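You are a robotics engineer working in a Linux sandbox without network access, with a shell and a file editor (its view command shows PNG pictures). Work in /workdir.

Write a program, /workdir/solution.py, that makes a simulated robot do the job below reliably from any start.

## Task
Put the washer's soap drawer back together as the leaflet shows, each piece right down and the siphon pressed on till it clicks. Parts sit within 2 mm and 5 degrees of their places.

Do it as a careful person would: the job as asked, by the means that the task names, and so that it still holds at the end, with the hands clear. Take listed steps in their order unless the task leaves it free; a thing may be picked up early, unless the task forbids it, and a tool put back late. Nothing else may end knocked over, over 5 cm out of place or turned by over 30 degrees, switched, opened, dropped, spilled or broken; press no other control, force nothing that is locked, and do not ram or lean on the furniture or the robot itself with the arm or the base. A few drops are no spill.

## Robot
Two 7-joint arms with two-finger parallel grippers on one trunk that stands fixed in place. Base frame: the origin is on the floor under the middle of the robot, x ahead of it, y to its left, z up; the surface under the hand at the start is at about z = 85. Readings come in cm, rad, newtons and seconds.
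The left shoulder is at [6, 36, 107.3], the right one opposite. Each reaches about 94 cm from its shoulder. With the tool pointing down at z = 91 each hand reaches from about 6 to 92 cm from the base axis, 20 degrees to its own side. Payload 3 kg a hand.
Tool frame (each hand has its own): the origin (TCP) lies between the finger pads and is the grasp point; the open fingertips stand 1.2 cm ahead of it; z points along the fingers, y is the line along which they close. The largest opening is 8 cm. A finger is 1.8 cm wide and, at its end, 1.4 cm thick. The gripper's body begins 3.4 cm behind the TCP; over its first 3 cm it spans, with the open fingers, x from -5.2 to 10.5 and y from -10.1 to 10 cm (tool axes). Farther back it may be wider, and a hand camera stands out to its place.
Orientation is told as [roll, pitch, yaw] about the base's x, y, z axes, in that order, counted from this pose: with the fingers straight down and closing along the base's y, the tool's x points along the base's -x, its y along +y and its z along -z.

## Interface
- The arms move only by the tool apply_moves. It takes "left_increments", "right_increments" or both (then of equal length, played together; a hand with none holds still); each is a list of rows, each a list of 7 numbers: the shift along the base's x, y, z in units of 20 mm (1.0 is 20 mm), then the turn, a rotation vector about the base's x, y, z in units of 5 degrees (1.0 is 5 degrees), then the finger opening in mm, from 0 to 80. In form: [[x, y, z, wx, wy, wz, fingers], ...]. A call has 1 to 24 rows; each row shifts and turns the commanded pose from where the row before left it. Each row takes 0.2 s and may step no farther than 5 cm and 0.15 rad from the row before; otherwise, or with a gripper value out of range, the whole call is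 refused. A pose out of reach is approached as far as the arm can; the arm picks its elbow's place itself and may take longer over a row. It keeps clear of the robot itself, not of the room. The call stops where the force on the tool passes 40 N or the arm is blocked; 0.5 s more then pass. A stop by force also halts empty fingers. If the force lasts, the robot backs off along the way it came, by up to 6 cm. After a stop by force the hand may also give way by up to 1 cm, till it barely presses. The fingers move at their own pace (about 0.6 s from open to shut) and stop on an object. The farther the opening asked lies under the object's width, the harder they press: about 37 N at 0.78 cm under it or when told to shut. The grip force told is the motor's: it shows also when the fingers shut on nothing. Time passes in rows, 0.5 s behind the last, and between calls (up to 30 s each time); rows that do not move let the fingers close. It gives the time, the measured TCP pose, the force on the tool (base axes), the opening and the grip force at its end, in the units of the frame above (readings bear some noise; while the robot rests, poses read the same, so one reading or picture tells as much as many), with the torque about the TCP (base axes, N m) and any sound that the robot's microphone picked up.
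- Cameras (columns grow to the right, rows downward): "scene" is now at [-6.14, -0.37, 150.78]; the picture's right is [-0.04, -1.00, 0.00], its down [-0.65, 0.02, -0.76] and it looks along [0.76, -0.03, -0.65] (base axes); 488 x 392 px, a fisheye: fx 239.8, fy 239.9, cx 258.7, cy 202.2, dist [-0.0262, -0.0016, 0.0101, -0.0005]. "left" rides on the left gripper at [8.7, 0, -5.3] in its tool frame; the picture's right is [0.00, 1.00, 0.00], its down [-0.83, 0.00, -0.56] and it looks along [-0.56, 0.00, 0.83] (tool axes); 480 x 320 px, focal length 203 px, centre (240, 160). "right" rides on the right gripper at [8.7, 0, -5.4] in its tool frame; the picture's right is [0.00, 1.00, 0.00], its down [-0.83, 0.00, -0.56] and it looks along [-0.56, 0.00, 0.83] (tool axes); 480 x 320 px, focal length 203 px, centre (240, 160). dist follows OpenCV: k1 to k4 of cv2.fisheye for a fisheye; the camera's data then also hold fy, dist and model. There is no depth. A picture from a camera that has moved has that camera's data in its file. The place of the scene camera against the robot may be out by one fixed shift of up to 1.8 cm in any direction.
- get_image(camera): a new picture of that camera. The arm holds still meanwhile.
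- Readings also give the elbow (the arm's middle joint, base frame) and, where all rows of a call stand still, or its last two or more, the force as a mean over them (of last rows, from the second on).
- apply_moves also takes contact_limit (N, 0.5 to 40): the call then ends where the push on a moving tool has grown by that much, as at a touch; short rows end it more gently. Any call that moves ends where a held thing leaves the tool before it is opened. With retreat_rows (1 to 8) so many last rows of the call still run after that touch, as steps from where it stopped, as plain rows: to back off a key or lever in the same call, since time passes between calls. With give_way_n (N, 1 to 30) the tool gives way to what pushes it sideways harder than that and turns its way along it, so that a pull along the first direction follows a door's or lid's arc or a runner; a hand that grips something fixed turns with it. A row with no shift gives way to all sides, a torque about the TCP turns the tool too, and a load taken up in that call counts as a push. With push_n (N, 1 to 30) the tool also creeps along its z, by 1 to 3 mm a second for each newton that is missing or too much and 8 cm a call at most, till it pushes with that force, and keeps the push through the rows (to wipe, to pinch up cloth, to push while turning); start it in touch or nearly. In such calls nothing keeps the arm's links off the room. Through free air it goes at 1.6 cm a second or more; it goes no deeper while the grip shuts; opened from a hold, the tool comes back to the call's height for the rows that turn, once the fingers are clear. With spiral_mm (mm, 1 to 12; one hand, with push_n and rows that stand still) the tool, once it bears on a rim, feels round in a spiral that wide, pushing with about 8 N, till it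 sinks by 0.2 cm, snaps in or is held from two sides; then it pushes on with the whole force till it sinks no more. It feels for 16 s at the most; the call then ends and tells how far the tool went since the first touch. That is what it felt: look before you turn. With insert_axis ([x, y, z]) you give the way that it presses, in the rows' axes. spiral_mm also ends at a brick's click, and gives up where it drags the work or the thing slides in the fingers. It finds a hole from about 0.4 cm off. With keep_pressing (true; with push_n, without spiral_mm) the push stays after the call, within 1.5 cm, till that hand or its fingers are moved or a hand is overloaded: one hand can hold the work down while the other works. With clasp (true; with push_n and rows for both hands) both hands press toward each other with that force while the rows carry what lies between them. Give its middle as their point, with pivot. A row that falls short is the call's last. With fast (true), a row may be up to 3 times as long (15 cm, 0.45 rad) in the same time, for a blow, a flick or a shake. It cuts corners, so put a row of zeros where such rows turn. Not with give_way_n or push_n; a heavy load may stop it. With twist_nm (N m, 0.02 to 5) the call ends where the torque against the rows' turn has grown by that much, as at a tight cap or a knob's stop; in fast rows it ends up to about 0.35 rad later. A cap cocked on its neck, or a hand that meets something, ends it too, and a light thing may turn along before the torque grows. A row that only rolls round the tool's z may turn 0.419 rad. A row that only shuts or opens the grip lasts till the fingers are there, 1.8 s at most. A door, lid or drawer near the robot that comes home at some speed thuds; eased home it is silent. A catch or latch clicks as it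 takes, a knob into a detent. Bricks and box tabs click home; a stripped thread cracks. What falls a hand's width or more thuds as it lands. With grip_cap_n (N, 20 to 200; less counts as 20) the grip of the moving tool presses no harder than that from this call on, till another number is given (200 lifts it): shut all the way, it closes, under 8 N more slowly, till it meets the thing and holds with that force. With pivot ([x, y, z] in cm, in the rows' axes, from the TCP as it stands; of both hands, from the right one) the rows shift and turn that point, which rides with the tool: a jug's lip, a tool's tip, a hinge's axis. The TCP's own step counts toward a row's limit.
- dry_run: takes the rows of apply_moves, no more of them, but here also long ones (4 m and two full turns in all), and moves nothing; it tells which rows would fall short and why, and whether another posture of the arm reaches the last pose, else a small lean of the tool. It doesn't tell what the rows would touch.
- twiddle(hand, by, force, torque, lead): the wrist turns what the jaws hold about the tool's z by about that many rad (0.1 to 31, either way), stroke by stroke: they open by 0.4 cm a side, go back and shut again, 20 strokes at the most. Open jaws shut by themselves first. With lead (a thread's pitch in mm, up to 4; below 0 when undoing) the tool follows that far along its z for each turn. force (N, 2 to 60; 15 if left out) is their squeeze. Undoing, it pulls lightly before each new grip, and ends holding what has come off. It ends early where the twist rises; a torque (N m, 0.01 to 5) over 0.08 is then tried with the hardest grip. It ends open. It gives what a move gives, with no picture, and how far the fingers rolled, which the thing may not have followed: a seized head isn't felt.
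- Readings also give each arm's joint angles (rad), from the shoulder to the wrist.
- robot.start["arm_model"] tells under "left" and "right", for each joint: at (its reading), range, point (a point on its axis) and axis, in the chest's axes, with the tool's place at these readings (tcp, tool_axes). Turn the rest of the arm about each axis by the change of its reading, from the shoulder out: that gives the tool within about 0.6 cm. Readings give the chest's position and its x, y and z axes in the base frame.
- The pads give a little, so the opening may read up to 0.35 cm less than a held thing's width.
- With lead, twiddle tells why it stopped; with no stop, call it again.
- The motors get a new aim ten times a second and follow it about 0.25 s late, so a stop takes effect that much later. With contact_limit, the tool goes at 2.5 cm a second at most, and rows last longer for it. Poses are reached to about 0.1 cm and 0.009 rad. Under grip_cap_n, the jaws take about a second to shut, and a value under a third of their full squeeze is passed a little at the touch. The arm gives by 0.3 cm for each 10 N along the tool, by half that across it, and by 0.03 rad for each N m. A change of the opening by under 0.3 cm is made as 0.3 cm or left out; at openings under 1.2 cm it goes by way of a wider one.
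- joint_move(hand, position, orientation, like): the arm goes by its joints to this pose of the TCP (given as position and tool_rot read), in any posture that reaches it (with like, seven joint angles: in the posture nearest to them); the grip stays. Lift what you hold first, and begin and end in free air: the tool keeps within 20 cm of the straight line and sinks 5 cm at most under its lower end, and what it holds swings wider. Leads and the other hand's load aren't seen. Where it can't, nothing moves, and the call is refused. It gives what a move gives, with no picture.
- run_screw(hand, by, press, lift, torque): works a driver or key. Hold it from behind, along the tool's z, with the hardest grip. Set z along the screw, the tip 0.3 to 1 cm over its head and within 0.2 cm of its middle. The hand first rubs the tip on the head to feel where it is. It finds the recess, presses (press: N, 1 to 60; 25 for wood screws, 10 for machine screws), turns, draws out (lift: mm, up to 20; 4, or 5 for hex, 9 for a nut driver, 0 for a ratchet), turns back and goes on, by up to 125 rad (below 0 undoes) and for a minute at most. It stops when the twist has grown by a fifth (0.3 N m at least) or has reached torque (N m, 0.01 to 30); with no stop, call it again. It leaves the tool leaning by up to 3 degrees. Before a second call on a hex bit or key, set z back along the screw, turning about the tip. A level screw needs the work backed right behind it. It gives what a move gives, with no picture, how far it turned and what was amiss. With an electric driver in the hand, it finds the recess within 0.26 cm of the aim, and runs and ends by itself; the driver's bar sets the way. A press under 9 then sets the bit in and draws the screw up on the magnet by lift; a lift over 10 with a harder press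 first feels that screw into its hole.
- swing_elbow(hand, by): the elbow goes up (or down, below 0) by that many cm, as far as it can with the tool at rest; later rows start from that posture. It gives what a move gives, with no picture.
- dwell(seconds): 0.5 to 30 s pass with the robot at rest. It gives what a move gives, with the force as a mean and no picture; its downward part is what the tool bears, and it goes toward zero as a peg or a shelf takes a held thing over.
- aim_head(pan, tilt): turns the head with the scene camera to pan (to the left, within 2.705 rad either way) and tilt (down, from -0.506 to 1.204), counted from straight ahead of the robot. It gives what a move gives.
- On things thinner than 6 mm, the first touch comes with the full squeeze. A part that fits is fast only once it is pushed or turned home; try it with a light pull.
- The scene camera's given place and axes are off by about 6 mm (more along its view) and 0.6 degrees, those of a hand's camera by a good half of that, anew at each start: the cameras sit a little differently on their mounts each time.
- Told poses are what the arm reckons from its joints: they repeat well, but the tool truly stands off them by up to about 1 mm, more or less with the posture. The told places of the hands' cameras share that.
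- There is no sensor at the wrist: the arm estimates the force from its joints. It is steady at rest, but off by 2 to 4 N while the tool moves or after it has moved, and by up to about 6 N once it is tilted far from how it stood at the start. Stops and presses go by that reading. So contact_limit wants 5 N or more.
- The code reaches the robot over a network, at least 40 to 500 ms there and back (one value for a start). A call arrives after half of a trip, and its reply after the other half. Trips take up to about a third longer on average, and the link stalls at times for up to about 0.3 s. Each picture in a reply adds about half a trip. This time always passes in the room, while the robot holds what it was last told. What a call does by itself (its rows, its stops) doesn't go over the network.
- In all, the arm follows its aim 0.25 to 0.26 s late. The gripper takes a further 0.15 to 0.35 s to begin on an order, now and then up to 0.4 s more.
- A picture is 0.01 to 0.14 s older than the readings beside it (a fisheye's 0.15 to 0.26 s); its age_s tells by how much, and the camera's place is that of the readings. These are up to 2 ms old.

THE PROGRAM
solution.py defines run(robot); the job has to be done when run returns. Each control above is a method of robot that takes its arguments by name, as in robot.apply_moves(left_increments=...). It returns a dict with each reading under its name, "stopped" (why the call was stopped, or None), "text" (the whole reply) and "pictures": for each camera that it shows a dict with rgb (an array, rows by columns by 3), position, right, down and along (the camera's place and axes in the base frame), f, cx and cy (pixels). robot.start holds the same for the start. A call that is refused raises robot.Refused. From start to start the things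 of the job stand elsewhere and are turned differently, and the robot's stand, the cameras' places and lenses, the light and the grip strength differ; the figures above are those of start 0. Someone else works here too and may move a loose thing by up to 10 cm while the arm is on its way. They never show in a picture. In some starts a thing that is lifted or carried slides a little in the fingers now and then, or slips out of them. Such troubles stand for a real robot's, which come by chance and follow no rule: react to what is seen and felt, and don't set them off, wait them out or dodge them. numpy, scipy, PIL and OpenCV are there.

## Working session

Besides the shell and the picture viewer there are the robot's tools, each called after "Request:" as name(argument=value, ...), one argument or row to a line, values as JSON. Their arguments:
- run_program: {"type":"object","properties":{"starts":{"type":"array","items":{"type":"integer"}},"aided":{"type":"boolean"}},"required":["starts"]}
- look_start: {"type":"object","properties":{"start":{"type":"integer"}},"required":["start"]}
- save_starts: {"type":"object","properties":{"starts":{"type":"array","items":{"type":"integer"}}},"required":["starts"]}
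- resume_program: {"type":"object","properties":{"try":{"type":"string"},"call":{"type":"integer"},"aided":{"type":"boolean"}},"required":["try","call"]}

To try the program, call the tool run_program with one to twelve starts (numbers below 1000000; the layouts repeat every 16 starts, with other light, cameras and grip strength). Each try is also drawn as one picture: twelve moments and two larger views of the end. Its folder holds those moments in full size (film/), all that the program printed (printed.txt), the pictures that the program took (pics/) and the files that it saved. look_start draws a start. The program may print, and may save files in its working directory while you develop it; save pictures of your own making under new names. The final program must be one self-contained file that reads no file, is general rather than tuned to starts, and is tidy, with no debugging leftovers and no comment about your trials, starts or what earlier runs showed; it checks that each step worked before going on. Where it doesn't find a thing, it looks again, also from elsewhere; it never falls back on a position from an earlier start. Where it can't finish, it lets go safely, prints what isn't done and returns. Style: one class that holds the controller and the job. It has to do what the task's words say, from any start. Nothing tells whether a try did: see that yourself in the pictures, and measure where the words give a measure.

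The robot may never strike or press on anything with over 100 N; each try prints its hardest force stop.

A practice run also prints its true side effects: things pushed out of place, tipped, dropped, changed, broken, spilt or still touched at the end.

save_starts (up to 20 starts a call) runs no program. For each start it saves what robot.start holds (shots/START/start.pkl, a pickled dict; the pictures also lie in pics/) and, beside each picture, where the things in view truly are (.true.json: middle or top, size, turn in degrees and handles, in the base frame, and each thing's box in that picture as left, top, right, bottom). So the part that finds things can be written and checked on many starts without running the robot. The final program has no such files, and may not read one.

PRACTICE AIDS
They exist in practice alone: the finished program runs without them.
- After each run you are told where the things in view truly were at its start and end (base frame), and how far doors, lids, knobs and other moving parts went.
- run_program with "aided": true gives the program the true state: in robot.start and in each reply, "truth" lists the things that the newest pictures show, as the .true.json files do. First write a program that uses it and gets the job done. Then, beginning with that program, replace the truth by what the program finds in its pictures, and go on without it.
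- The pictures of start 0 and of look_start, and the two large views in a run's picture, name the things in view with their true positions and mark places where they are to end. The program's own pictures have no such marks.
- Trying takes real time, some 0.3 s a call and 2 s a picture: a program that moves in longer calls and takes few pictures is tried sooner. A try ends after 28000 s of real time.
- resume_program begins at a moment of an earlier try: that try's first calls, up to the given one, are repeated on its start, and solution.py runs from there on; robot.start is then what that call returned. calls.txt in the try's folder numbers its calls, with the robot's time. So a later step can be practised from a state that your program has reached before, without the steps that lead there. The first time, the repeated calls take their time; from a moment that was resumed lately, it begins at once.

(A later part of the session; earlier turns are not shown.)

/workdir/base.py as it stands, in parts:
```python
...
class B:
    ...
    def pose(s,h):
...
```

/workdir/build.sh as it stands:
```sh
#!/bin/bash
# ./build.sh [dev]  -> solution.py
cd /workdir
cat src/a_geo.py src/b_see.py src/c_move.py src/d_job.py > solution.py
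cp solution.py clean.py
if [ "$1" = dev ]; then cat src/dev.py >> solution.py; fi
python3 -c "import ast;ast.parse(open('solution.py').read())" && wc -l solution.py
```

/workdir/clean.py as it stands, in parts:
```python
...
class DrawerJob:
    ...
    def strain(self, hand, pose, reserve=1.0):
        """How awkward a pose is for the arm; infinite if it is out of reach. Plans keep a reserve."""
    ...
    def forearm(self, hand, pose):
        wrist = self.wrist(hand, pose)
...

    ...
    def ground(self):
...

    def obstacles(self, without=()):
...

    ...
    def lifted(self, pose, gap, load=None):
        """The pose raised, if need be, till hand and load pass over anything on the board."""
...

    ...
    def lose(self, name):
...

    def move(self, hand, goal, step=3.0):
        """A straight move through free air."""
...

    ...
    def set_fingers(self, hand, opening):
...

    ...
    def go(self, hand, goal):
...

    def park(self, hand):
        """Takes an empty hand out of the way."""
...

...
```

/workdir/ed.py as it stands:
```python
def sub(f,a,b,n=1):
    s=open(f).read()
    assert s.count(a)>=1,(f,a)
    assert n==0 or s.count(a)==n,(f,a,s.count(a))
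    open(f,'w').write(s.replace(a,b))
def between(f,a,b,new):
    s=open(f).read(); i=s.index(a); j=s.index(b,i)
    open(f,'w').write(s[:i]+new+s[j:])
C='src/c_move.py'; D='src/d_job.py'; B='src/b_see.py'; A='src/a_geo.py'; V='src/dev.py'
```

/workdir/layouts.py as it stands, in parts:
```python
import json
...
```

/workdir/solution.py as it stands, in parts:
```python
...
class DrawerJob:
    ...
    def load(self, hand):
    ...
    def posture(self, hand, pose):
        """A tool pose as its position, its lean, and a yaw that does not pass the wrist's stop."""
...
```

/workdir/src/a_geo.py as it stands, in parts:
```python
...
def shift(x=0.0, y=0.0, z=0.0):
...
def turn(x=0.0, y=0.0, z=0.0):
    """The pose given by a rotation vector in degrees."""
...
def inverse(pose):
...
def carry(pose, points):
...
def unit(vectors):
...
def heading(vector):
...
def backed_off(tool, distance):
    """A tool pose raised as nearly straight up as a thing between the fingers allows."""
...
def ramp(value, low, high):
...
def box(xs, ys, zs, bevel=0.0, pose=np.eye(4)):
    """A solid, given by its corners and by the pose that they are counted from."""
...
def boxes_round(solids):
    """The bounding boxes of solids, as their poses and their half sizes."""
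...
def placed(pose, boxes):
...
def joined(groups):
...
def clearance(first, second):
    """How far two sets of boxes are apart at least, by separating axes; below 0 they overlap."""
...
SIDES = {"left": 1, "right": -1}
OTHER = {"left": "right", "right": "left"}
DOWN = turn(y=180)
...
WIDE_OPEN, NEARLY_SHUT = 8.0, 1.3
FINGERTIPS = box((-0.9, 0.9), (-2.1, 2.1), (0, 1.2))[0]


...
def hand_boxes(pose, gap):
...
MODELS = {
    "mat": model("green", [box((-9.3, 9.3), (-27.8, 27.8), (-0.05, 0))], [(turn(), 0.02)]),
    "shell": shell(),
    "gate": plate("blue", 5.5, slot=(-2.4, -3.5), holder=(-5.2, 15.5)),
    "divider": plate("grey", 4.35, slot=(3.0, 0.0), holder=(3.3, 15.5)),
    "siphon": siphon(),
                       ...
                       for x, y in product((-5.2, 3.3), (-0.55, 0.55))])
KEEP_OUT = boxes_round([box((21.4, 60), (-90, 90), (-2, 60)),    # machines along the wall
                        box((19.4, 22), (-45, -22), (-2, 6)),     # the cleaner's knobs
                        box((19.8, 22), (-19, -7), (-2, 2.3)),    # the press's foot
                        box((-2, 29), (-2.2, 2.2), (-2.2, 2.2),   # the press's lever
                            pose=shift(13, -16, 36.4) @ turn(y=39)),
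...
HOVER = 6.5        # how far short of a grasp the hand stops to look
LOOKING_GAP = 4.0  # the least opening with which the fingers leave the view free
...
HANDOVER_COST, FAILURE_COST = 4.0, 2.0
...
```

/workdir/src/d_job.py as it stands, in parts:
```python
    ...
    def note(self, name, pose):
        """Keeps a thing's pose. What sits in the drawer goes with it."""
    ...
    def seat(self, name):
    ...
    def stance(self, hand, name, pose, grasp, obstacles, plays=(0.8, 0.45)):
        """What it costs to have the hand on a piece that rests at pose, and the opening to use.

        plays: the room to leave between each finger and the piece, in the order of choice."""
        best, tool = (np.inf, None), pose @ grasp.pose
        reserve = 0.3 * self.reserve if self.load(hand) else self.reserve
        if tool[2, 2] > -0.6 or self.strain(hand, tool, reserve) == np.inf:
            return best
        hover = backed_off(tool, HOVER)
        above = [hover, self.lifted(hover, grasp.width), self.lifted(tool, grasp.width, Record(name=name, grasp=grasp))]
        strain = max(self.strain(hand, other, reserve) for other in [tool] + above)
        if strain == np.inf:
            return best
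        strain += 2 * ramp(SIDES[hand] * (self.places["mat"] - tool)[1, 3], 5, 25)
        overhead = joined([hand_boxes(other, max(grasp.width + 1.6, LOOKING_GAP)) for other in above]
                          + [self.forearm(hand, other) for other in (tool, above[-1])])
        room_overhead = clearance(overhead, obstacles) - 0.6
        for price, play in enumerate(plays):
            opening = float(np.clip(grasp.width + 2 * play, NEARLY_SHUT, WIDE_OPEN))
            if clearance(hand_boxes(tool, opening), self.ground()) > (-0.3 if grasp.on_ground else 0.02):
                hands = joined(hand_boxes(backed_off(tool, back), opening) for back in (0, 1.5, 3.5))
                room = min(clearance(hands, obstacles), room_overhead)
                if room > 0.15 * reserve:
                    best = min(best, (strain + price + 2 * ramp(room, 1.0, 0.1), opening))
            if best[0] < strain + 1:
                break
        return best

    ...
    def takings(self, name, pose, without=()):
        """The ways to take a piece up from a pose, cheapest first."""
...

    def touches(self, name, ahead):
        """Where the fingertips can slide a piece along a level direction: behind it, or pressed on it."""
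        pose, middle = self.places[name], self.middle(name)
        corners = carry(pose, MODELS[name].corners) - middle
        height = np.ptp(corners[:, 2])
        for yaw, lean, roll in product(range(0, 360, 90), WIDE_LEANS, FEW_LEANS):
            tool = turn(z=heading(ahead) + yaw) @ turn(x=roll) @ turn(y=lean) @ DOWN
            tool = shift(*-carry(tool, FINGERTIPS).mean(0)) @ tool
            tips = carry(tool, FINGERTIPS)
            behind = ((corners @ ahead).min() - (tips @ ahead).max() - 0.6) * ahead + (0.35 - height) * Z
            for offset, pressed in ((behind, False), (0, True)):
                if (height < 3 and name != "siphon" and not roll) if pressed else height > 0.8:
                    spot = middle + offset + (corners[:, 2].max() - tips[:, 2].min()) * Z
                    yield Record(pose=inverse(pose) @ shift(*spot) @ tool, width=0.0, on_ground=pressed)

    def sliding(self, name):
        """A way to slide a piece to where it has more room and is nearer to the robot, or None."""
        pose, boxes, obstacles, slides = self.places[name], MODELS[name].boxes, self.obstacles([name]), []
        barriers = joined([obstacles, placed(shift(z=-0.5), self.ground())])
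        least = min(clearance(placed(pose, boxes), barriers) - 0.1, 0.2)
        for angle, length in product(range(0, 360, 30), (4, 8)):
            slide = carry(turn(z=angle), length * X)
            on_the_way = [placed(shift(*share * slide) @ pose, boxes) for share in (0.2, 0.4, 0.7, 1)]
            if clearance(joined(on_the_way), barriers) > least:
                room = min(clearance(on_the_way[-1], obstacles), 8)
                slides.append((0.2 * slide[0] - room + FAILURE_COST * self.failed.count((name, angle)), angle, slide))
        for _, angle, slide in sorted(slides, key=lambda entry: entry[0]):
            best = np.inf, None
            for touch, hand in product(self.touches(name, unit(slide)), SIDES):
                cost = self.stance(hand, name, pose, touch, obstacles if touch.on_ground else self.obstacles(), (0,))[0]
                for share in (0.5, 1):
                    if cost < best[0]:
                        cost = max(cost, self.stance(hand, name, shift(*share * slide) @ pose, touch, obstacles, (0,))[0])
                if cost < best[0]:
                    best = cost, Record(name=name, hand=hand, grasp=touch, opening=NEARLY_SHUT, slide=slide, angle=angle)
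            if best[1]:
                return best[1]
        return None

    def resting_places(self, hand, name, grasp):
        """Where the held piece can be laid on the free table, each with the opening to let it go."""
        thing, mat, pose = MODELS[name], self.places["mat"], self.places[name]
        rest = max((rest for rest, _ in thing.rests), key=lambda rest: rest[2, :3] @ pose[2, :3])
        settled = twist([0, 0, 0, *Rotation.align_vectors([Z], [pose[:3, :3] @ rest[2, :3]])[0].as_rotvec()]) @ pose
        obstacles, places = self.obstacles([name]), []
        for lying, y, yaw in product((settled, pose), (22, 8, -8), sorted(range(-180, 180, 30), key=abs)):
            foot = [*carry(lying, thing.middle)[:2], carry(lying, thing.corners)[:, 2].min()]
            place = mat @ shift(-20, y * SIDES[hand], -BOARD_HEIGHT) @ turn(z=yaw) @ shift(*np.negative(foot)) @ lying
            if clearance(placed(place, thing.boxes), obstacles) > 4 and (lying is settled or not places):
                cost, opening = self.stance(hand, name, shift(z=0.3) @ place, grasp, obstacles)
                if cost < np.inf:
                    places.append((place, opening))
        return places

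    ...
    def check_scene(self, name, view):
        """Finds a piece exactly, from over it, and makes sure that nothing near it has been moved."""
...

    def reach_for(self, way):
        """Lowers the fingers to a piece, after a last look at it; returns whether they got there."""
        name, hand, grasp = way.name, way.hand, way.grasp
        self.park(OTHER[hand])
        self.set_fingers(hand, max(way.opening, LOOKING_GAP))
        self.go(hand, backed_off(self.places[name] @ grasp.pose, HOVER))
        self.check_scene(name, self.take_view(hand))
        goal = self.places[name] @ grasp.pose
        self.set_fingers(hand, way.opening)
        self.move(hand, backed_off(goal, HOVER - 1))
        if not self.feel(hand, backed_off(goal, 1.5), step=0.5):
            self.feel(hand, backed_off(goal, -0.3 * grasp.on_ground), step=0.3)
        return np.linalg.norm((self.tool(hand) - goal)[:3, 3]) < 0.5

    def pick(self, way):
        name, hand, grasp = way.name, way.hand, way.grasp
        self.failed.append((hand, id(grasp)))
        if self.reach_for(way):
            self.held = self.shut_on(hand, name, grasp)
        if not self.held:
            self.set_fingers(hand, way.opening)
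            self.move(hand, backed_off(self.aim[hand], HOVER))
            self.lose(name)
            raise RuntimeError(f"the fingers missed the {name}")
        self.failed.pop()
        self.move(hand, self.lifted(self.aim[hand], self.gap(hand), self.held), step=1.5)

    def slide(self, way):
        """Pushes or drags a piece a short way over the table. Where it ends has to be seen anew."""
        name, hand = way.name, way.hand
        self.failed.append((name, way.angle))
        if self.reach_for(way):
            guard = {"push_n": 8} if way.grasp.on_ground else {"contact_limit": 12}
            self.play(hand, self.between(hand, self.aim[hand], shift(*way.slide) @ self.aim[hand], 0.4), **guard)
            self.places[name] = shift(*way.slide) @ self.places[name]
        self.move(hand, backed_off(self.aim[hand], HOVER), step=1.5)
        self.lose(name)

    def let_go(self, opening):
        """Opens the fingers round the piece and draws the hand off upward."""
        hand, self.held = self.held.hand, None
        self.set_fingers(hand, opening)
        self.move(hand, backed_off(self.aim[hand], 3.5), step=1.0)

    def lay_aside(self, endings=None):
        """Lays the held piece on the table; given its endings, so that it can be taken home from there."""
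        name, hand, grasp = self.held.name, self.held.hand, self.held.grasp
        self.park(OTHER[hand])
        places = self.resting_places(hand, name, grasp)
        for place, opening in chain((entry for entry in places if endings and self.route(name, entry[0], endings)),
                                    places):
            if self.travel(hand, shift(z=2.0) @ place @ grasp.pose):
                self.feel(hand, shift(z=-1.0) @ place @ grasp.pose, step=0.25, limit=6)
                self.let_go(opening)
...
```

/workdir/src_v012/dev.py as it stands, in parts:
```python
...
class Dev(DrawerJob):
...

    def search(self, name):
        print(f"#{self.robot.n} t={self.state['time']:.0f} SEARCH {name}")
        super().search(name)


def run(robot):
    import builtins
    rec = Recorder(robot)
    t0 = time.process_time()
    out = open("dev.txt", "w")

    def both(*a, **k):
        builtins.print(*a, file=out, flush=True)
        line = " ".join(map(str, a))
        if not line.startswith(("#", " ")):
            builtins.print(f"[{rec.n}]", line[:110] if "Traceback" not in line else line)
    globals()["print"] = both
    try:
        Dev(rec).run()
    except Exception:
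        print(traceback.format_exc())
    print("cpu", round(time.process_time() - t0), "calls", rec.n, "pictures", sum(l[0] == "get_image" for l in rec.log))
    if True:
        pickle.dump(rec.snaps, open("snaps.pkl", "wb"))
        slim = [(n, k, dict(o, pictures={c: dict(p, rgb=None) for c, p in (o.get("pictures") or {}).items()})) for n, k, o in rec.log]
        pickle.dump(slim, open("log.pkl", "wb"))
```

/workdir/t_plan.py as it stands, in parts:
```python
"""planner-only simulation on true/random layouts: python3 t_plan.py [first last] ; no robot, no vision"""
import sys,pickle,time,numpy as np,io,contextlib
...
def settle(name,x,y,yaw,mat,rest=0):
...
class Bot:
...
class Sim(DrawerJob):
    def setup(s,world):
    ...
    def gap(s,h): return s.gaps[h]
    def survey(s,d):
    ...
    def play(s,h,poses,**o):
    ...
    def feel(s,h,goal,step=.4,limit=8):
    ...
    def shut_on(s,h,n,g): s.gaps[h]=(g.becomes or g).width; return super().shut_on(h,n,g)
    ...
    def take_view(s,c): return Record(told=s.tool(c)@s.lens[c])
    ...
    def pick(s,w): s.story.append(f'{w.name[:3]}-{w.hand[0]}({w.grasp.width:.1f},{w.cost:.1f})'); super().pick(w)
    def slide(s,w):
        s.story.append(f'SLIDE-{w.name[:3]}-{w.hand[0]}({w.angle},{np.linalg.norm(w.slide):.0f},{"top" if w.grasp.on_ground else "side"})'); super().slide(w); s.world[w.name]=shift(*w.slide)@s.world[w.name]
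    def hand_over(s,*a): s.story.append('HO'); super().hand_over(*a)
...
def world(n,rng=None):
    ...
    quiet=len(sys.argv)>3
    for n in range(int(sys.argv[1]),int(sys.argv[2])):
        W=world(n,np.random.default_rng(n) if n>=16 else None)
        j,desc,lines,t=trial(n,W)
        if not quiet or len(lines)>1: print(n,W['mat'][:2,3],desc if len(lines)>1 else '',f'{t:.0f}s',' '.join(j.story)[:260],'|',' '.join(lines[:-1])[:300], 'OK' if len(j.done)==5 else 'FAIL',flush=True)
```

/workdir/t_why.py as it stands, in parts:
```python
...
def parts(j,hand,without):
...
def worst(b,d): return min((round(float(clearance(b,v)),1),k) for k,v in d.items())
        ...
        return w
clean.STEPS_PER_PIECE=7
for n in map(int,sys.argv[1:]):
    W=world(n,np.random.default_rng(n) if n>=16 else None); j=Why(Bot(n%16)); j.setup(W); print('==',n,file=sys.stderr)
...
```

View /workdir/v/a.png

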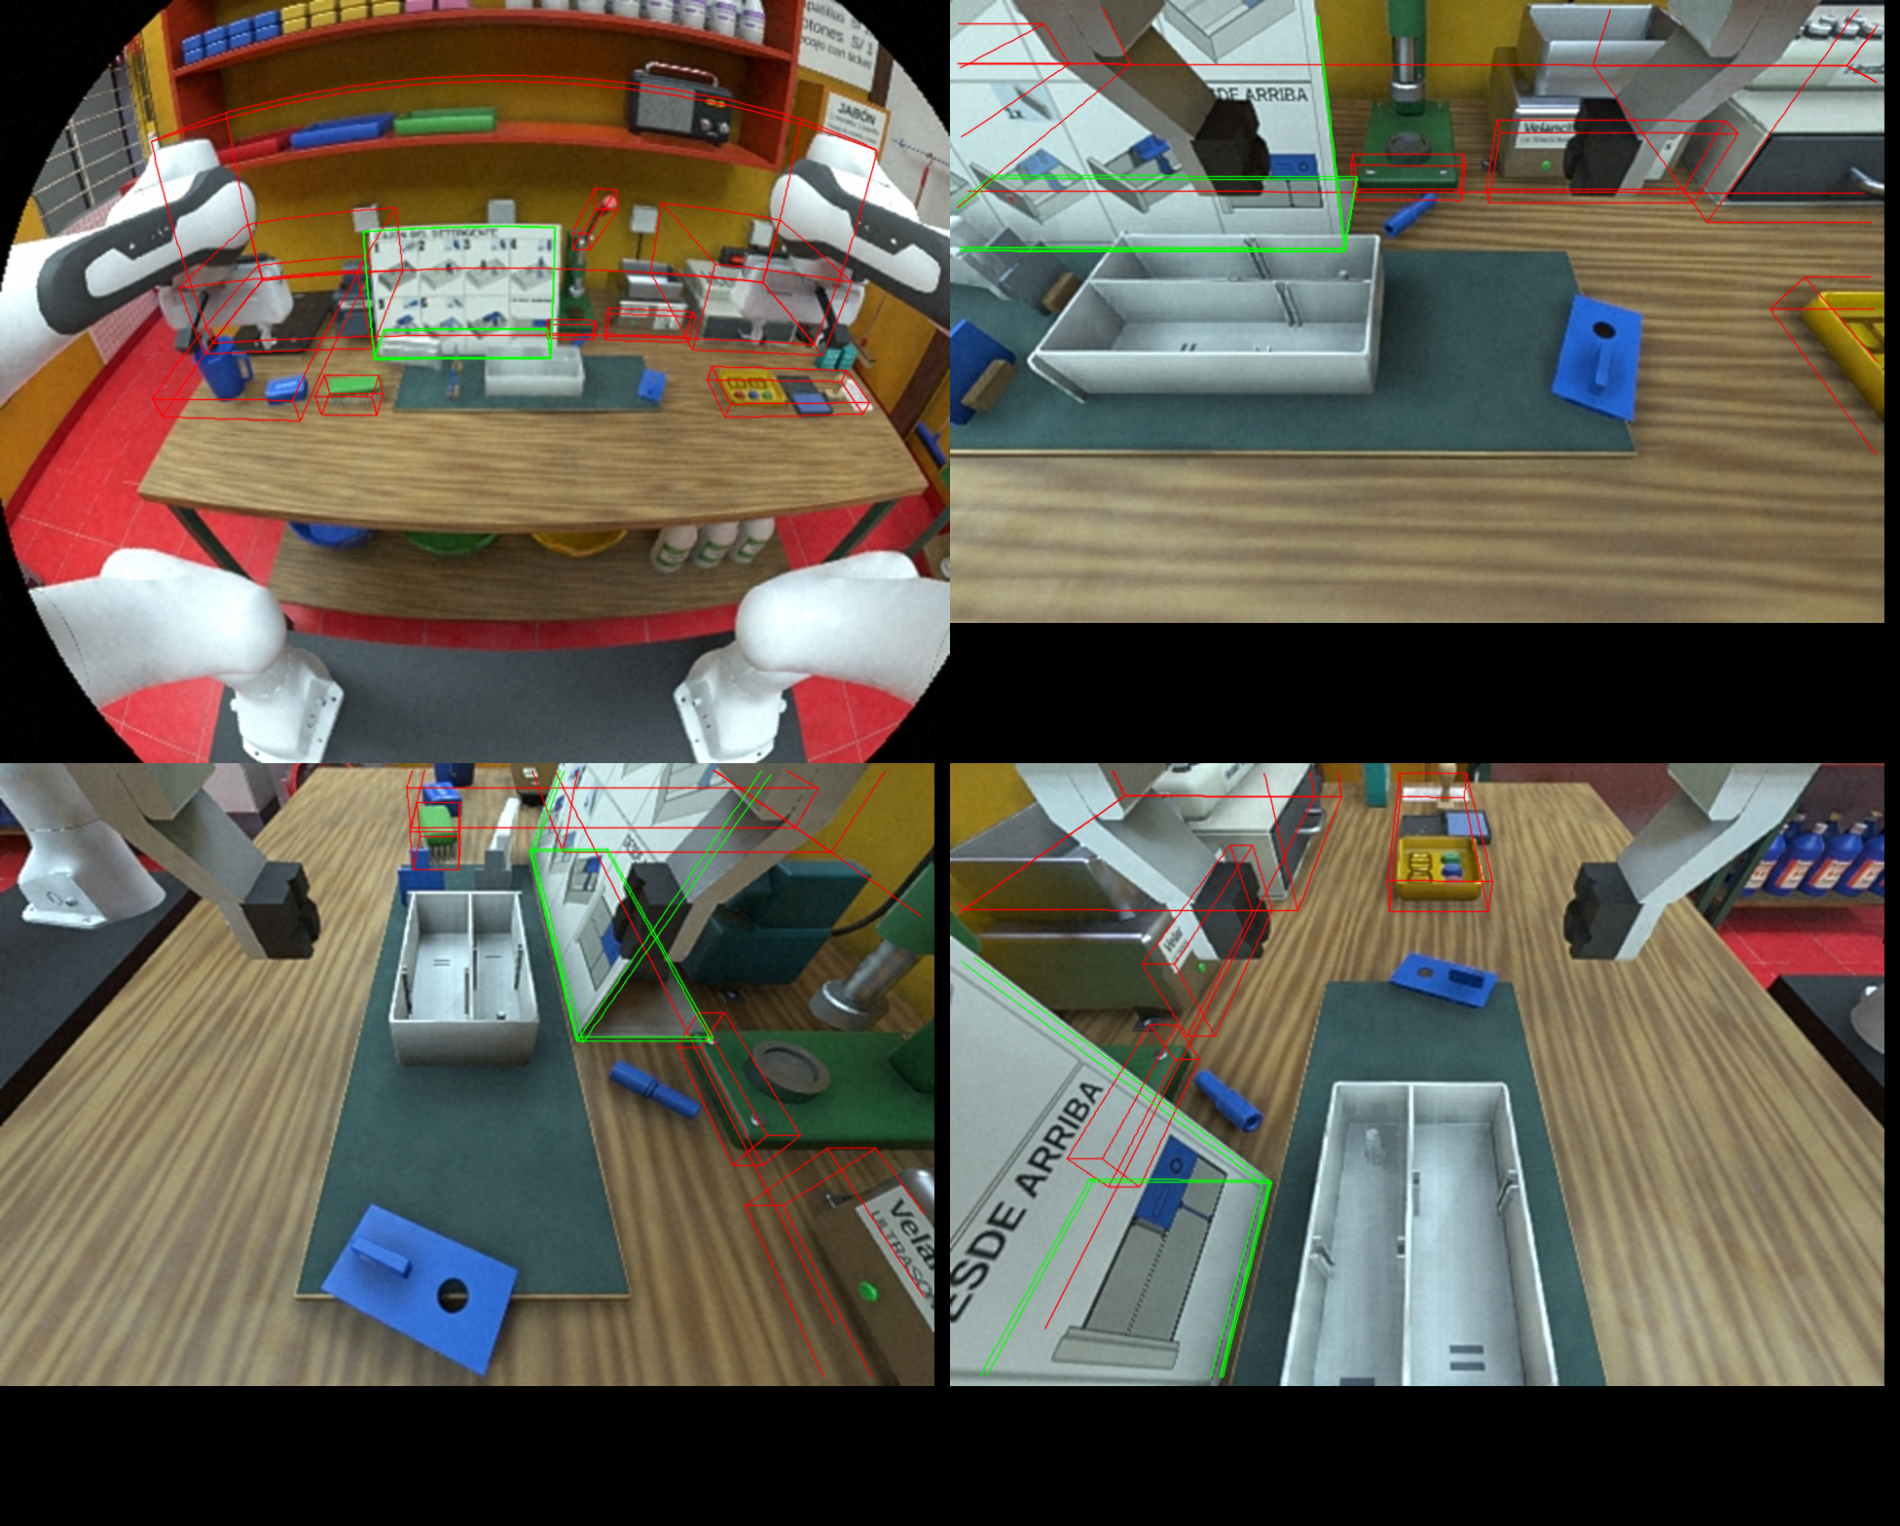

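```bash
cd /workdir && cat > t_nook.py <<'E'
from t_plan import *
import sys
from collections import Counter
NEW = boxes_round([box((27, 60), (-90, 90), (-2, 60)), box((21.4, 60), (-45, -22.5), (-2, 15)), box((21.9, 60), (-16.3, -9.7), (6.5, 30)),
   box((21.4,60),(-6,90),(-2,60)),
                        box((19.4, 22), (-45, -22), (-2, 6)),     # the cleaner's knobs
                        box((19.8, 42), (-19, -7), (-2, 2.3)),    # the press's foot
                        box((-2, 29), (-2.2, 2.2), (-2.2, 2.2), pose=shift(13, -16, 36.4) @ turn(y=39)),
                        box((16, 60), (-90, -45), (-2, 23)), box((-9, 4), (-90, -45), (-2, 2))])
OLD=clean.KEEP_OUT
def feasible(j,name,pose,grasps,exits,obst,G):
    for hand,g in product(('right','left'),grasps):
        tool=pose@g.pose
        if tool[2,2]>-.6: continue
        op=min(g.width+.9,8)
        if clearance(hand_boxes(tool,op),G)<(-.3 if g.on_ground else .02): continue
        if clearance(joined(hand_boxes(backed_off(tool,b),op) for b in (0,1.5,3)),obst)<.15: continue
        if j.strain(hand,tool)==np.inf: continue
        for e in exits:
            hv=backed_off(tool,HOVER) if e is None else shift(*e)@backed_off(tool,3)
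            above=[hv,j.lifted(hv,g.width)]+([] if e is None else [shift(*np.array(e)/2)@backed_off(tool,3)])
            if max(j.strain(hand,o) for o in above)==np.inf: continue
            if clearance(joined([hand_boxes(o,max(g.width+1.6,4)) for o in above]+[j.forearm(hand,o) for o in(tool,above[1])]),obst)>.75: return True
    return False
if __name__=='__main__':
  name=sys.argv[1]
  rng=np.random.default_rng(0); res=Counter()
  base=MODELS[name].grasps
  off=[Record(**{**vars(g),'pose':g.pose@shift(y=s*(7.1-g.width)/2),'width':7.1}) for g in base if g.width<2 for s in(1,-1)]
  for t in range(70):
    W=world(6); mat=W['mat']; W={k:v for k,v in W.items() if k in('mat','shell')}
    j=Sim(Bot(6)); j.setup(W); j.survey(0)
    for k in('gate','divider'): j.places[k]=j.seat(k)
    while True:
        xy=rng.uniform((7,-20),(17,-9)) if name=='siphon' else rng.uniform((7,-28),(13,-14)); yaw=rng.uniform(0,360); p=settle(name,*(mat[:2,3]+xy),yaw,mat)
        clean.KEEP_OUT=OLD
        if clearance(placed(p,MODELS[name].boxes),j.obstacles([name]))>.8: break
    j.note(name,p); p=j.places[name]; G=j.ground(); o0=j.obstacles([name]); clean.KEEP_OUT=NEW; o1=j.obstacles([name])
    E=[None,(0,-8,0),(-6,-6,0),(-8,0,0)]
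    r=[feasible(j,name,p,base,[None],o0,G)]
    r.append(r[-1] or feasible(j,name,p,base,[None],o1,G))
    r.append(r[-1] or feasible(j,name,p,base,E,o1,G))
    r.append(r[1] or feasible(j,name,p,off,[None],o1,G))
    r.append(r[-1] or r[2] or feasible(j,name,p,off,E,o1,G))
    res.update(k for k in range(5) if r[k])
    if not r[0]: print(xy,round(heading(p[:3,2 if name=='siphon' else 1])),''.join('.x'[int(a)] for a in r),end=' ; ')
  print('\n',res)
E
python3 t_nook.py siphon & python3 t_nook.py cover > /tmp/c.txt; wait; cat /tmp/c.txt
```

```text
[ 13.1 -12. ] -164 ..... ; [ 14.2 -14.2] 111 ..... ; [ 11.9 -10.2] -24 ..... ; [ 12.9 -16.3] 141 ..x.x ; [11.4 -9.5] 180 ...xx ; [ 16.5 -14.9] -87 ..... ; [ 12.  -14.2] -77 ..x.x ; [ 11.1 -11.9] -104 ..... ; [ 15.2 -14.7] 84 ..... ; [  7.4 -11.9] -139 ..... ; [ 14.6 -14.4] -26 ..x.x ; [ 15.1 -13.8] 104 ..... ; [ 11.1 -11. ] -134 ..x.x ; [ 15.2 -15.4] -61 ....x ; [ 13.5 -17. ] -107 ..... ; [ 15.8 -14.4] 124 ..... ; [ 13.7 -12.1] 60 ..... ; [ 11. -10.] -157 ....x ; [ 15.7 -14.8] -32 ..... ; [ 13.3 -14.5] 59 ..xxx ; [ 11.6 -14.4] -76 ..x.x ; [ 15.1 -14.6] -4 ...xx ; [ 11.8 -11.1] -142 ..x.x ; [13.6 -9.9] 23 ..... ; [ 15.3 -15.8] 117 ..... ; [ 11.2 -10.3] 32 ..x.x ; [ 14.1 -11.3] -72 ..... ; [ 14. -11.] -7 ..... ; [ 15.4 -15.3] -7 ..xxx ; 
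 Counter({4: 54, 2: 50, 3: 45, 0: 41, 1: 41})
[ 12.6 -16.6] 91 ..... ; [ 10.7 -22.6] 89 ..x.x ; [ 12.9 -18.4] -36 ....x ; [ 12.3 -24.8] -46 ..x.x ; [ 12.6 -14.4] 95 ..x.x ; [ 12.2 -14.3] 75 ..... ; [ 10.2 -21.8] 66 ..xxx ; [ 11.5 -20.8] 65 ..... ; [ 12.3 -16.6] -30 ....x ; [ 10.1 -26.8] 84 ..x.x ; [ 10.5 -19.6] 77 ....x ; [ 12.2 -21.4] 59 ..... ; 
 Counter({4: 66, 2: 63, 3: 59, 0: 58, 1: 58})
```

```bash
cd /workdir && python3 - <<'E'
from ed import *
sub(A,"FINGERTIPS = box((-0.9, 0.9), (-2.1, 2.1), (0, 1.2))[0]\n","FINGERTIP = box((-0.9, 0.9), (0, 1.45), (0, 1.2))[0]\n")
sub(A,'''KEEP_OUT = boxes_round([box((21.4, 60), (-90, 90), (-2, 60)),    # machines along the wall
                        box((19.4, 22), (-45, -22), (-2, 6)),     # the cleaner's knobs
                        box((19.8, 22), (-19, -7), (-2, 2.3)),    # the press's foot
''','''KEEP_OUT = boxes_round([box((26, 60), (-90, 90), (-2, 60)),      # shelf and machines along the wall
                        box((21.4, 26), (-45, -22), (-2, 16)),    # the cleaner
                        box((19.4, 22), (-45, -22), (-2, 6)),     # its knobs
                        box((21.4, 26), (-17, 90), (-2, 36)),     # the press, and all behind the leaflet
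                        box((19.8, 26), (-19, -7), (-2, 2.3)),    # the press's foot
''')
between(D,"    def touches(self","    def resting_places(",'''    def touches(self, name, ahead):
        """Random poses that set a fingertip to a piece to slide it ahead: behind it, or pressed on it."""
        middle, across = self.middle(name), np.cross(Z, ahead)
        points = carry(self.places[name], MODELS[name].points) - middle
        low, high = points[:, 2].min(), points[:, 2].max()
        samples = np.random.default_rng(0).uniform((0, -45, 0, NEARLY_SHUT, -1.5, 0), (360, 45, 15, WIDE_OPEN, 1.5, 1),
                                                   (1500, 6))
        for yaw, lean, roll, opening, offset, chance in samples:
            tool = turn(z=yaw) @ turn(x=-roll) @ turn(y=lean) @ DOWN
            tip = carry(tool @ shift(y=opening / 2), FINGERTIP)
            pressed = high - low < 0.8 or (chance < 0.3 and high - low < 3 and name != "siphon")
            spot = middle - tip.mean(0) * (1, 1, 0) + (high - tip[:, 2].min()) * Z
            if not pressed:
                rear = (points[abs(points @ across - offset) < 1.7] @ ahead).min()
                spot += (rear - np.ptp(tip @ ahead) / 2 - 0.5) * ahead + offset * across + (low + 0.35 - high) * Z
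            yield Record(pose=shift(*spot) @ tool, width=opening, on_ground=False, pressed=pressed,
                         rise=1.0 if pressed else high - low + 0.3, cost=pressed + abs(offset) * (not pressed))

    def pushing(self, name, slide):
        """The best touch to slide a piece by so much, with its hand, or None. The hand comes down
        where the slide ends, and reaches back over the piece."""
        best, obstacles, everything = (np.inf, None), self.obstacles([name]), self.obstacles()
        for touch in self.touches(name, unit(slide)):
            start = hand_boxes(touch.pose, touch.width)
            if clearance(start, self.ground()) > 0.1 and clearance(start, obstacles if touch.pressed else everything) > 0.3:
                room = clearance(joined(placed(shift(*share * slide + rise * Z), start)
                                        for share, rise in product((0, 0.5), (0, touch.rise))), obstacles)
                for hand in SIDES if room > 0.3 else ():
                    cost = touch.cost + 2 * ramp(room, 1.5, 0.3) + self.strain(hand, shift(z=touch.rise) @ touch.pose)
                    if cost < best[0]:
                        cost += self.stance(hand, None, shift(*slide), touch, obstacles, plays=(0,))[0]
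                    if cost < best[0]:
                        best = cost, Record(name=name, hand=hand, touch=touch, slide=slide)
        return best[1]

    def sliding(self, name):
        """A way to slide a piece to where it can be taken, or else has more room; or None."""
        pose, boxes, obstacles, slides = self.places[name], MODELS[name].boxes, self.obstacles([name]), []
        barriers = joined([obstacles, placed(shift(z=-0.5), self.ground())])
        start = clearance(placed(pose, boxes), obstacles)
        for angle, length in product(range(0, 360, 30), (4, 7, 10)):
            slide = carry(turn(z=angle), length * X)
            on_the_way = [placed(shift(*share * slide) @ pose, boxes) for share in (0.2, 0.4, 0.7, 1)]
            if clearance(joined(on_the_way), barriers) > min(start - 0.1, 0.1):
                gain = min(clearance(on_the_way[-1], obstacles), 8) - start - 0.2 * slide[0]
                gain += 8 * bool(self.takings(name, shift(*slide) @ pose))
                slides += [(gain - FAILURE_COST * self.failed.count((name, *slide)), slide)] * int(gain > 0)
        ways = (self.pushing(name, slide) for _, slide in sorted(slides, key=lambda entry: -entry[0]))
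        return next(filter(None, ways), None)

''')
sub(D,'''        above = [hover, self.lifted(hover, grasp.width), self.lifted(tool, grasp.width, Record(name=name, grasp=grasp))]
''','''        load = name and Record(name=name, grasp=grasp)
        above = [hover, self.lifted(hover, grasp.width), self.lifted(tool, grasp.width, load)]
''')
between(D,"    def reach_for(self, way):","    def let_go(",'''    def pick(self, way):
        name, hand, grasp = way.name, way.hand, way.grasp
        self.failed.append((hand, id(grasp)))
        self.park(OTHER[hand])
        self.set_fingers(hand, max(way.opening, LOOKING_GAP))
        self.go(hand, backed_off(self.places[name] @ grasp.pose, HOVER))
        self.check_scene(name, self.take_view(hand))
        goal = self.places[name] @ grasp.pose
        self.set_fingers(hand, way.opening)
        self.move(hand, backed_off(goal, HOVER - 1))
        if not self.feel(hand, backed_off(goal, 1.5), step=0.5):
            self.feel(hand, backed_off(goal, -0.3 * grasp.on_ground), step=0.3)
        if np.linalg.norm((self.tool(hand) - goal)[:3, 3]) < 0.5:
            self.held = self.shut_on(hand, name, grasp)
        if not self.held:
            self.set_fingers(hand, way.opening)
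            self.move(hand, backed_off(self.aim[hand], HOVER))
            self.lose(name)
            raise RuntimeError(f"the fingers missed the {name}")
        self.failed.pop()
        self.move(hand, self.lifted(self.aim[hand], self.gap(hand), self.held), step=1.5)

    def slide(self, way):
        """Pushes or drags a piece a short way over the table. Where it ends has to be seen anew."""
        name, hand, touch, along = way.name, way.hand, way.touch, shift(*way.slide)
        over = shift(z=touch.rise) @ touch.pose
        self.failed.append((name, *way.slide))
        self.park(OTHER[hand])
        self.set_fingers(hand, touch.width)
        self.go(hand, along @ shift(z=HOVER) @ touch.pose)
        if not any(self.feel(hand, pose, step=0.5) for pose in (along @ over, over, touch.pose)) or touch.pressed:
            guard = {"push_n": 8} if touch.pressed else {"contact_limit": 12}
            self.play(hand, self.between(hand, self.aim[hand], along @ self.aim[hand], 0.4), **guard)
        self.places[name] = along @ self.places[name]
        self.lose(name)
        self.move(hand, shift(z=touch.rise) @ self.aim[hand], step=1.0)
        self.move(hand, along @ over, step=1.5)

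''')
s=open('t_plan.py').read(); i=s.index("        s.story.append(f'SLIDE"); j=s.index("; super().slide(w)")
open('t_plan.py','w').write(s[:i]+"        s.story.append(f'SLIDE-{w.name[:3]}-{w.hand[0]}({w.slide[:2]},{\"top\" if w.touch.pressed else \"side\"},{w.touch.width:.0f})')"+s[j:])
s=open('t_plan.py').read()
s=s.replace("for n in range(int(sys.argv[1]),int(sys.argv[2])):","for n in (range(int(sys.argv[1]),int(sys.argv[2])) if sys.argv[1]!='-' else map(int,sys.argv[2].split(','))):")
s=s.replace("' '.join(j.story)[:260]","' '.join(x for x in j.story if not x.startswith(('in','gat','div')))[:200]").replace("' '.join(lines[:-1])[:300]","' '.join(lines[:-1]).replace('Setback: ','')[:60]")
open('t_plan.py','w').write(s)
E
./build.sh && (python3 t_plan.py - 13,18,27,28,34,35,46,49,51,56 & python3 t_plan.py - 57,61,69,82,86,94,97,102 > /tmp/c.txt; wait; cat /tmp/c.txt)
```

```text
1545 solution.py
13 [65.5 -4. ] f[ 3.8 27.5]96 s[  9.1 -10.2]-50 c[ -7.3 -22.2]-175 50s  | there is no way to take the siphon. Giving up: there is no w FAIL
18 [70.5  6. ] f[-0.  21.2]171 s[ 14.5 -11.3]-19 c[ -7.3 -25.3]-95 17s  | there is no way to take the siphon. Giving up: there is no w FAIL
27 [60.5  1. ] f[-10.8  15.2]105 s[14.  -9.6]5 c[ 10.8 -23.9]66 38s  | there is no way to take the siphon. Giving up: there is no w FAIL
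28 [65.5 -4. ] f[ 3.5 26.2]-85 s[ 13.7 -10. ]-168 c[ -9.3 -29.2]118 31s  | there is no way to take the siphon. Giving up: there is no w FAIL
34 [70.5  6. ] f[-10.9  26. ]87 s[ 13.8 -11.1]-172 c[  4.3 -22.7]-76 17s sip-r(1.4,5.4) ASIDE sip-r(1.8,0.8) HO cov-r(0.8,0.0) fro-l(1.6,0.0) | there is no way to take the siphon. OK
35 [70.5 -4. ]  8s sip-r(1.8,2.0) HO SLIDE-cov-r([-0. -4.],side,8) cov-r(3.3,1.6) ASIDE cov-r(0.8,0.4) fro-l(1.6,0.6) |  OK
46 [70.5 -4. ] f[-0.4 26.9]31 s[ 10.2 -11.5]180 c[  3.8 -18.4]-176 21s sip-r(2.3,6.6) ASIDE sip-l(1.8,2.0) HO cov-r(0.8,1.3) fro-l(1.6,0.0) | there is no way to take the siphon. OK
49 [80.5  6. ] f[-4.8 21.5]141 s[11.  -9.1]-177 c[  3.7 -20.2]5 11s  | there is no way to take the siphon. Giving up: there is no w FAIL
51 [70.5 -4. ] f[ 2.7 23.7]152 s[ 15.5 -17.8]-95 c[  0.8 -16.4]-75 28s SLIDE-sip-r([-3.5  2. ],side,6) cov-r(0.8,0.8) ASIDE sip-r(6.8,4.5) HO cov-r(0.8,0.2) fro-l(1.6,0.0) | there is no way to take the siphon. OK
56 [70.5  6. ]  8s sip-r(1.8,3.3) HO SLIDE-cov-r([-5.  -8.7],top,6) cov-r(0.8,0.0) fro-l(1.6,0.0) |  OK
57 [70.5  1. ] f[ 2.5 27.4]-148 s[ 14.3 -12. ]-90 c[  1.6 -19.8]85 30s  | there is no way to take the siphon. Giving up: there is no w FAIL
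61 [65.5 -4. ]  9s fro-l(1.6,0.4) ASIDE sip-r(1.8,0.6) HO cov-r(3.3,2.9) ASIDE cov-r(0.8,1.0) fro-l(1.6,0.3) |  OK
69 [65.5  6. ] f[-1.7 19. ]3 s[ 15.  -12.7]-114 c[  4.9 -18.2]-106 25s fro-l(1.6,0.0) ASIDE | there is no way to take the siphon. Giving up: there is no w FAIL
82 [70.5  6. ]  8s sip-r(1.8,0.1) HO SLIDE-cov-r([ -0. -10.],side,7) cov-r(3.3,1.7) ASIDE cov-r(0.8,0.3) fro-l(2.5,4.8) |  OK
86 [70.5 -4. ] f[-1.5 27.7]-141 s[ 16.5 -16.2]-97 c[  1.3 -21.8]180 42s  | there is no way to take the siphon. Giving up: there is no w FAIL
94 [70.5 -4. ] f[-8.6 26.7]-178 s[ 14.6 -13. ]-69 c[  1.5 -22.6]-108 22s  | there is no way to take the siphon. Giving up: there is no w FAIL
97 [80.5  6. ] f[ 0.7 27.1]61 s[ 15.6 -29.8]98 c[ -1.  -17.4]20 23s SLIDE-sip-r([-0. -4.],side,8) sip-r(6.8,5.5) HO cov-r(0.8,1.2) ASIDE cov-l(0.8,1.9) fro-l(1.6,0.5) | there is no way to take the siphon. OK
102 [70.5 -4. ]  8s sip-r(1.8,0.0) HO SLIDE-cov-r([ -0. -10.],side,7) cov-r(3.3,1.5) ASIDE cov-r(0.8,0.4) fro-l(1.6,0.0) |  OK
```

```bash
cd /workdir && cat > t_push.py <<'E'
from t_why import parts,worst
E
sed -i 's/^clean.STEPS_PER_PIECE=7$/if __name__=="__main__": clean.STEPS_PER_PIECE=7/; s/^for n in map(int,sys.argv\[1:\]):/for n in map(int,sys.argv[1:]) if __name__=="__main__" else ():/' t_why.py
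cat > t_push.py <<'E'
from t_why import *
for n in map(int,sys.argv[1:]):
    W=world(n,np.random.default_rng(n) if n>=16 else None); j=Sim(Bot(n%16)); j.setup(W); j.survey(0); name='siphon'
    for k in('gate','divider'): j.places[k]=j.seat(k)
    pose=j.places[name]; boxes=MODELS[name].boxes; obstacles=j.obstacles([name]); d=parts(j,'right',[name]); print('==',n,carry(inverse(W['mat']),j.middle(name)),heading(pose[:3,2]))
    barriers = joined([obstacles, placed(shift(z=-0.5), j.ground())]); start=clearance(placed(pose,boxes),obstacles)
    for angle in range(150,331,30):
      for length in (7,):
        slide=carry(turn(z=angle),length*X); way=[placed(shift(*s*slide)@pose,boxes) for s in(.2,.4,.7,1)]
        c=clearance(joined(way),barriers)
        if c<min(start-.1,.1): print(' ',angle,'blocked %.1f'%c,end=';'); continue
        cnt=Counter()
        for t in j.touches(name,unit(slide)):
            b=hand_boxes(t.pose,t.width)
            if clearance(b,j.ground())<.1: cnt['ground']+=1; continue
            if clearance(b,j.obstacles())<.3: cnt['start']+=1; continue
            r=worst(joined(placed(shift(*s*slide+r*Z),b) for s,r in product((0,.5),(0,t.rise))),d)
            if r[0]<.3: cnt['way '+r[1]]+=1; continue
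            hv=shift(*slide)@backed_off(t.pose,HOVER); r=worst(joined([hand_boxes(hv,t.width+1.6),hand_boxes(j.lifted(hv,4),t.width+1.6),j.forearm('right',j.lifted(hv,4))]),d)
            cnt['ok' if j.stance('right',None,shift(*slide),t,obstacles,(0,))[0]<99 else 'end '+(r[1] if r[0]<.9 else '?')]+=1
        print('\n ',angle,dict(cnt))
E
python3 t_push.py 13 18 57 69 94 86
```

```text
== 13 [  9.1 -10.2   0.8] -50.4320944657265
  150 blocked -1.6;  180 blocked -1.7;  210 blocked -1.7;  240 blocked -0.6;
  270 {'ground': 1359, 'start': 141}

  300 {'ground': 1500}

  330 {'ground': 1500}
== 18 [ 14.5 -11.3  -0.2] -18.604482526820906
  150 blocked -0.6;  180 blocked -0.6;  210 blocked -0.6;  240 blocked -0.6;
  270 {'start': 1187, 'ground': 313}
  300 blocked -1.6;  330 blocked -2.4;== 57 [ 14.3 -12.   -0.2] -89.57205358109191
  150 blocked -0.6;  180 blocked -0.6;  210 blocked -0.6;
  240 {'start': 1297, 'ground': 203}

  270 {'start': 1171, 'ground': 329}

  300 {'ground': 476, 'start': 1024}
  330 blocked -1.5;== 69 [ 15.  -12.7  -0.2] -114.37139776348545
  150 blocked -0.6;  180 blocked -0.6;  210 blocked -0.6;  240 blocked 0.0;
  270 {'start': 1220, 'ground': 280}
  300 blocked -1.0;  330 blocked -2.8;== 94 [ 14.6 -13.   -0.2] -69.48273541139224
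  150 blocked -0.6;  180 blocked -0.6;  210 blocked -0.6;  240 blocked -0.3;
  270 {'start': 1194, 'ground': 306}
  300 blocked -0.2;  330 blocked -2.3;== 86 [ 16.5 -16.2  -0.2] -96.52480179594711
  150 blocked -0.1;  180 blocked -0.5;  210 blocked -0.1;
  240 {'start': 1340, 'ground': 160}

  270 {'start': 1279, 'ground': 221}
  300 blocked -1.3;  330 blocked -2.7;
```

```bash
cd /workdir && python3 - <<'E'
from ed import *
between(D,"    def touches(self","    def pushing(",'''    def touches(self, name, slide):
        """Random poses that set a fingertip to a piece to slide it: behind it, or pressed on it."""
        pose, middle, dice = self.places[name], self.middle(name), np.random.default_rng(0)
        points, ahead, across = carry(pose, MODELS[name].points) - middle, unit(slide), unit(np.cross(Z, slide))
        top, height = points[:, 2].max(), np.ptp(points[:, 2])
        draggable = height < 3 and (name != "siphon" or np.linalg.norm(np.cross(slide, pose[:3, 2])) < 2.8)
        for _ in range(2500):
            pressed, aside = draggable and (height < 0.8 or dice.random() < 0.4), 0.7 * dice.choice(points)
            lean, roll = dice.uniform((-45, -15), (45, 0)) / (1 + pressed)
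            tool, opening = turn(z=dice.uniform(0, 360)) @ turn(x=roll) @ turn(y=lean) @ DOWN, dice.choice((NEARLY_SHUT, 4.5, 8))
            tip = carry(tool @ shift(y=opening / 2), FINGERTIP)
            spot, depth = aside, 0.0
            if not pressed:
                rear = (points[abs((points - aside) @ across) < 1.5] @ ahead).min()
                spot = aside + (rear - np.ptp(tip @ ahead) / 2 - 0.4 - aside @ ahead) * ahead
                depth = dice.uniform(max(height - 1.5, min(height - 0.35, 0.6)), height - 0.35)
            spot = np.r_[(middle + spot - tip.mean(0))[:2], middle[2] + top - depth - tip[:, 2].min()]
            yield Record(pose=shift(*spot) @ tool, width=float(opening), on_ground=False, pressed=pressed,
                         rise=depth + 0.5, cost=pressed + abs(aside @ across))

''')
sub(D,"self.touches(name, unit(slide))","self.touches(name, slide)")
sub(D,"product(range(0, 360, 30), (4, 7, 10))","product(range(0, 360, 30), (2.7, 5, 9))")
sub(A,'''                        box((21.4, 26), (-17, 90), (-2, 36)),     # the press, and all behind the leaflet
''','''                        box((21.4, 26), (-16.5, 90), (5, 36)),    # the press, and all behind the leaflet
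''')
sub('t_push.py',"j.touches(name,unit(slide))","j.touches(name,slide)")
sub('t_push.py',"clearance(b,j.obstacles())","clearance(b,obstacles if t.pressed else j.obstacles())")
sub('t_push.py',"for length in (7,)","for length in (2.7,5)")
E
./build.sh && (python3 t_plan.py - 13,18,27,28,49 & python3 t_plan.py - 57,69,86,94 > /tmp/c.txt; wait; cat /tmp/c.txt)
```

```text
1547 solution.py
13 [65.5 -4. ]  23s SLIDE-sip-r([ 2.5 -4.3],top,8) sip-r(6.8,2.1) HO cov-r(0.8,1.3) fro-l(1.9,3.1) |  OK
18 [70.5  6. ] f[-0.  21.2]171 s[ 14.5 -11.3]-19 c[ -7.3 -25.3]-95 32s  | there is no way to take the siphon. Giving up: there is no w FAIL
27 [60.5  1. ] f[-10.8  15.2]105 s[14.  -9.6]5 c[ 10.8 -23.9]66 46s  | there is no way to take the siphon. Giving up: there is no w FAIL
28 [65.5 -4. ]  29s SLIDE-sip-r([-0.  -2.7],top,8) SLIDE-sip-r([-0. -5.],side,8) sip-r(1.8,2.7) HO cov-r(0.8,0.2) fro-l(1.6,0.2) |  OK
49 [80.5  6. ] f[-4.8 21.5]141 s[11.  -9.1]-177 c[  3.7 -20.2]5 26s  | there is no way to take the siphon. Giving up: there is no w FAIL
57 [70.5  1. ]  9s SLIDE-sip-r([-2.5 -4.3],top,8) sip-r(6.8,3.6) HO cov-r(0.8,1.3) fro-l(1.6,0.2) |  OK
69 [65.5  6. ]  19s fro-l(1.6,0.0) ASIDE SLIDE-sip-r([-0. -5.],top,8) cov-r(0.8,0.2) ASIDE sip-r(4.3,10.4) HO cov-r(0.8,0.4) fro-l(1.6,0.4) |  OK
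86 [70.5 -4. ]  16s SLIDE-sip-r([-2.5 -4.3],top,8) sip-r(6.8,2.6) HO cov-r(0.8,1.4) fro-l(1.6,0.0) |  OK
94 [70.5 -4. ]  13s SLIDE-sip-r([-0. -5.],top,8) sip-r(6.8,4.0) HO cov-r(0.8,0.0) fro-l(1.6,0.0) |  OK
```

```bash
cd /workdir && python3 - <<'E'
from ed import *
sub(V,'''    def search(self, name):''','''    def slide(self, way):
        print(f"#{self.robot.n} t={self.state['time']:.0f} SLIDE {way.name} {way.hand} {way.slide} pressed {way.touch.pressed} open {way.touch.width}",
              self.posture(way.hand, way.touch.pose))
        super().slide(way)

    def untwist(self, hand):
        print(f"#{self.robot.n} t={self.state['time']:.0f} UNTWIST {hand}", np.degrees(self.state[f"{hand}_joint angles"]))
        super().untwist(hand)
        print("   now", np.degrees(self.state[f"{hand}_joint angles"]), self.state["text"][-200:].replace("\\n", " "))

    def move(self, hand, goal, step=3.0):
        poses = self.between(hand, self.aim[hand], goal, step, eased=True)
        length = np.linalg.norm((goal - self.aim[hand])[:3, 3])
        if not hasattr(self, "dice"):
            self.dice, self.drops = np.random.default_rng(int(abs(self.robot.start["head pan, tilt"][0]) * 1e4)), []
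        if (self.load(hand) and self.drops.count(self.held.name) < 1 and len(self.drops) < 3
                and self.dice.random() < CHAOS * length / 40):
            self.drops.append(self.held.name)
            self.play(hand, poses[:self.dice.integers(1, len(poses) + 1)])
            print(f"#{self.robot.n} t={self.state['time']:.0f} CHAOS drop {self.held.name} at", carry(inverse(self.places["mat"]), self.middle(self.held.name)))
            self.set_fingers(hand, min(self.held.grasp.width + 1.2, 8))
            self.play(hand, [self.aim[hand]] * 3)
            self.set_fingers(hand, 0.0)
            self.play(hand, [self.aim[hand]] * 3)
        super().move(hand, goal, step)

    def search(self, name):''')
sub(V,'''        if not line.startswith(("#", " ")):
''','''        if not line.startswith(("#", " ")) and line not in told:
            told.append(line)
''')
sub(V,'''    out = open("dev.txt", "w")
''','''    out, told = open("dev.txt", "w"), []
''')
s=open('build.sh').read().replace("cat src/dev.py >> solution.py;","cat src/dev.py >> solution.py; echo \"CHAOS = ${2:-0}\" >> solution.py;")
open('build.sh','w').write(s)
E
./build.sh dev; cat > ev.sh <<'E'
#!/bin/bash
# ev.sh RUN [starts...] : events only
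r=$(printf "%03d" $1); shift
for d in ${@:-$(ls -d /workdir/runs/${r}_start* | sed 's/.*start//' | sort -n)}; do
  echo "== $d: $(grep -h 'PICK\|HANDOVER\|INSERT\|ASIDE\|SEARCH\|SLIDE\|UNTWIST\|CHAOS\|Setback\|Giving\|Not done\|together\|Error' /workdir/runs/${r}_start$d/dev.txt | sed -E -e 's/^#([0-9]+) t=[0-9]+ (PICK|INSERT|SLIDE) (...)[a-z]* (.).*/\1\2-\3-\4/' -e 's/^#([0-9]+) t=[0-9]+ CHAOS drop (...)[a-z]* at/\1DROP-\2/' -e 's/^#([0-9]+) t=[0-9]+ ([A-Z]+).*/\1\2/' -e 's/Setback: (the )?(.*)\./(\2)/' -e 's/PICK-/P/; s/INSERT-/I/; s/HANDOVER/HO/; s/The drawer is back together./DONE/; s/has slipped out of the fingers/slip/' | tr '\n' ' ' | sed 's/  */ /g' | cut -c1-${W:-700})"
done
E
chmod +x ev.sh; ./ev.sh 12 12
```

```text
1692 solution.py
== 12: 51Pfro-l (front slip) 65SEARCH 80Pfro-l (not where it was: front) 85SEARCH 100Pfro-l 112ASIDE 120SEARCH 136Pgat-l (not where it was: gate) 140SEARCH 154Pgat-l 166Igat-l 181Pdiv-l (not where it was: divider) 188SEARCH 203Pdiv-l 214Idiv-l 229Psip-r 244HO (siphon slip) 250SEARCH 268Psip-r 283HO 301Isip-l 329Pcov-r 344Icov-r 361Pfro-l 374Ifro-l (front slip) 377SEARCH 390Pfro-l 402Ifro-l DONE 
```

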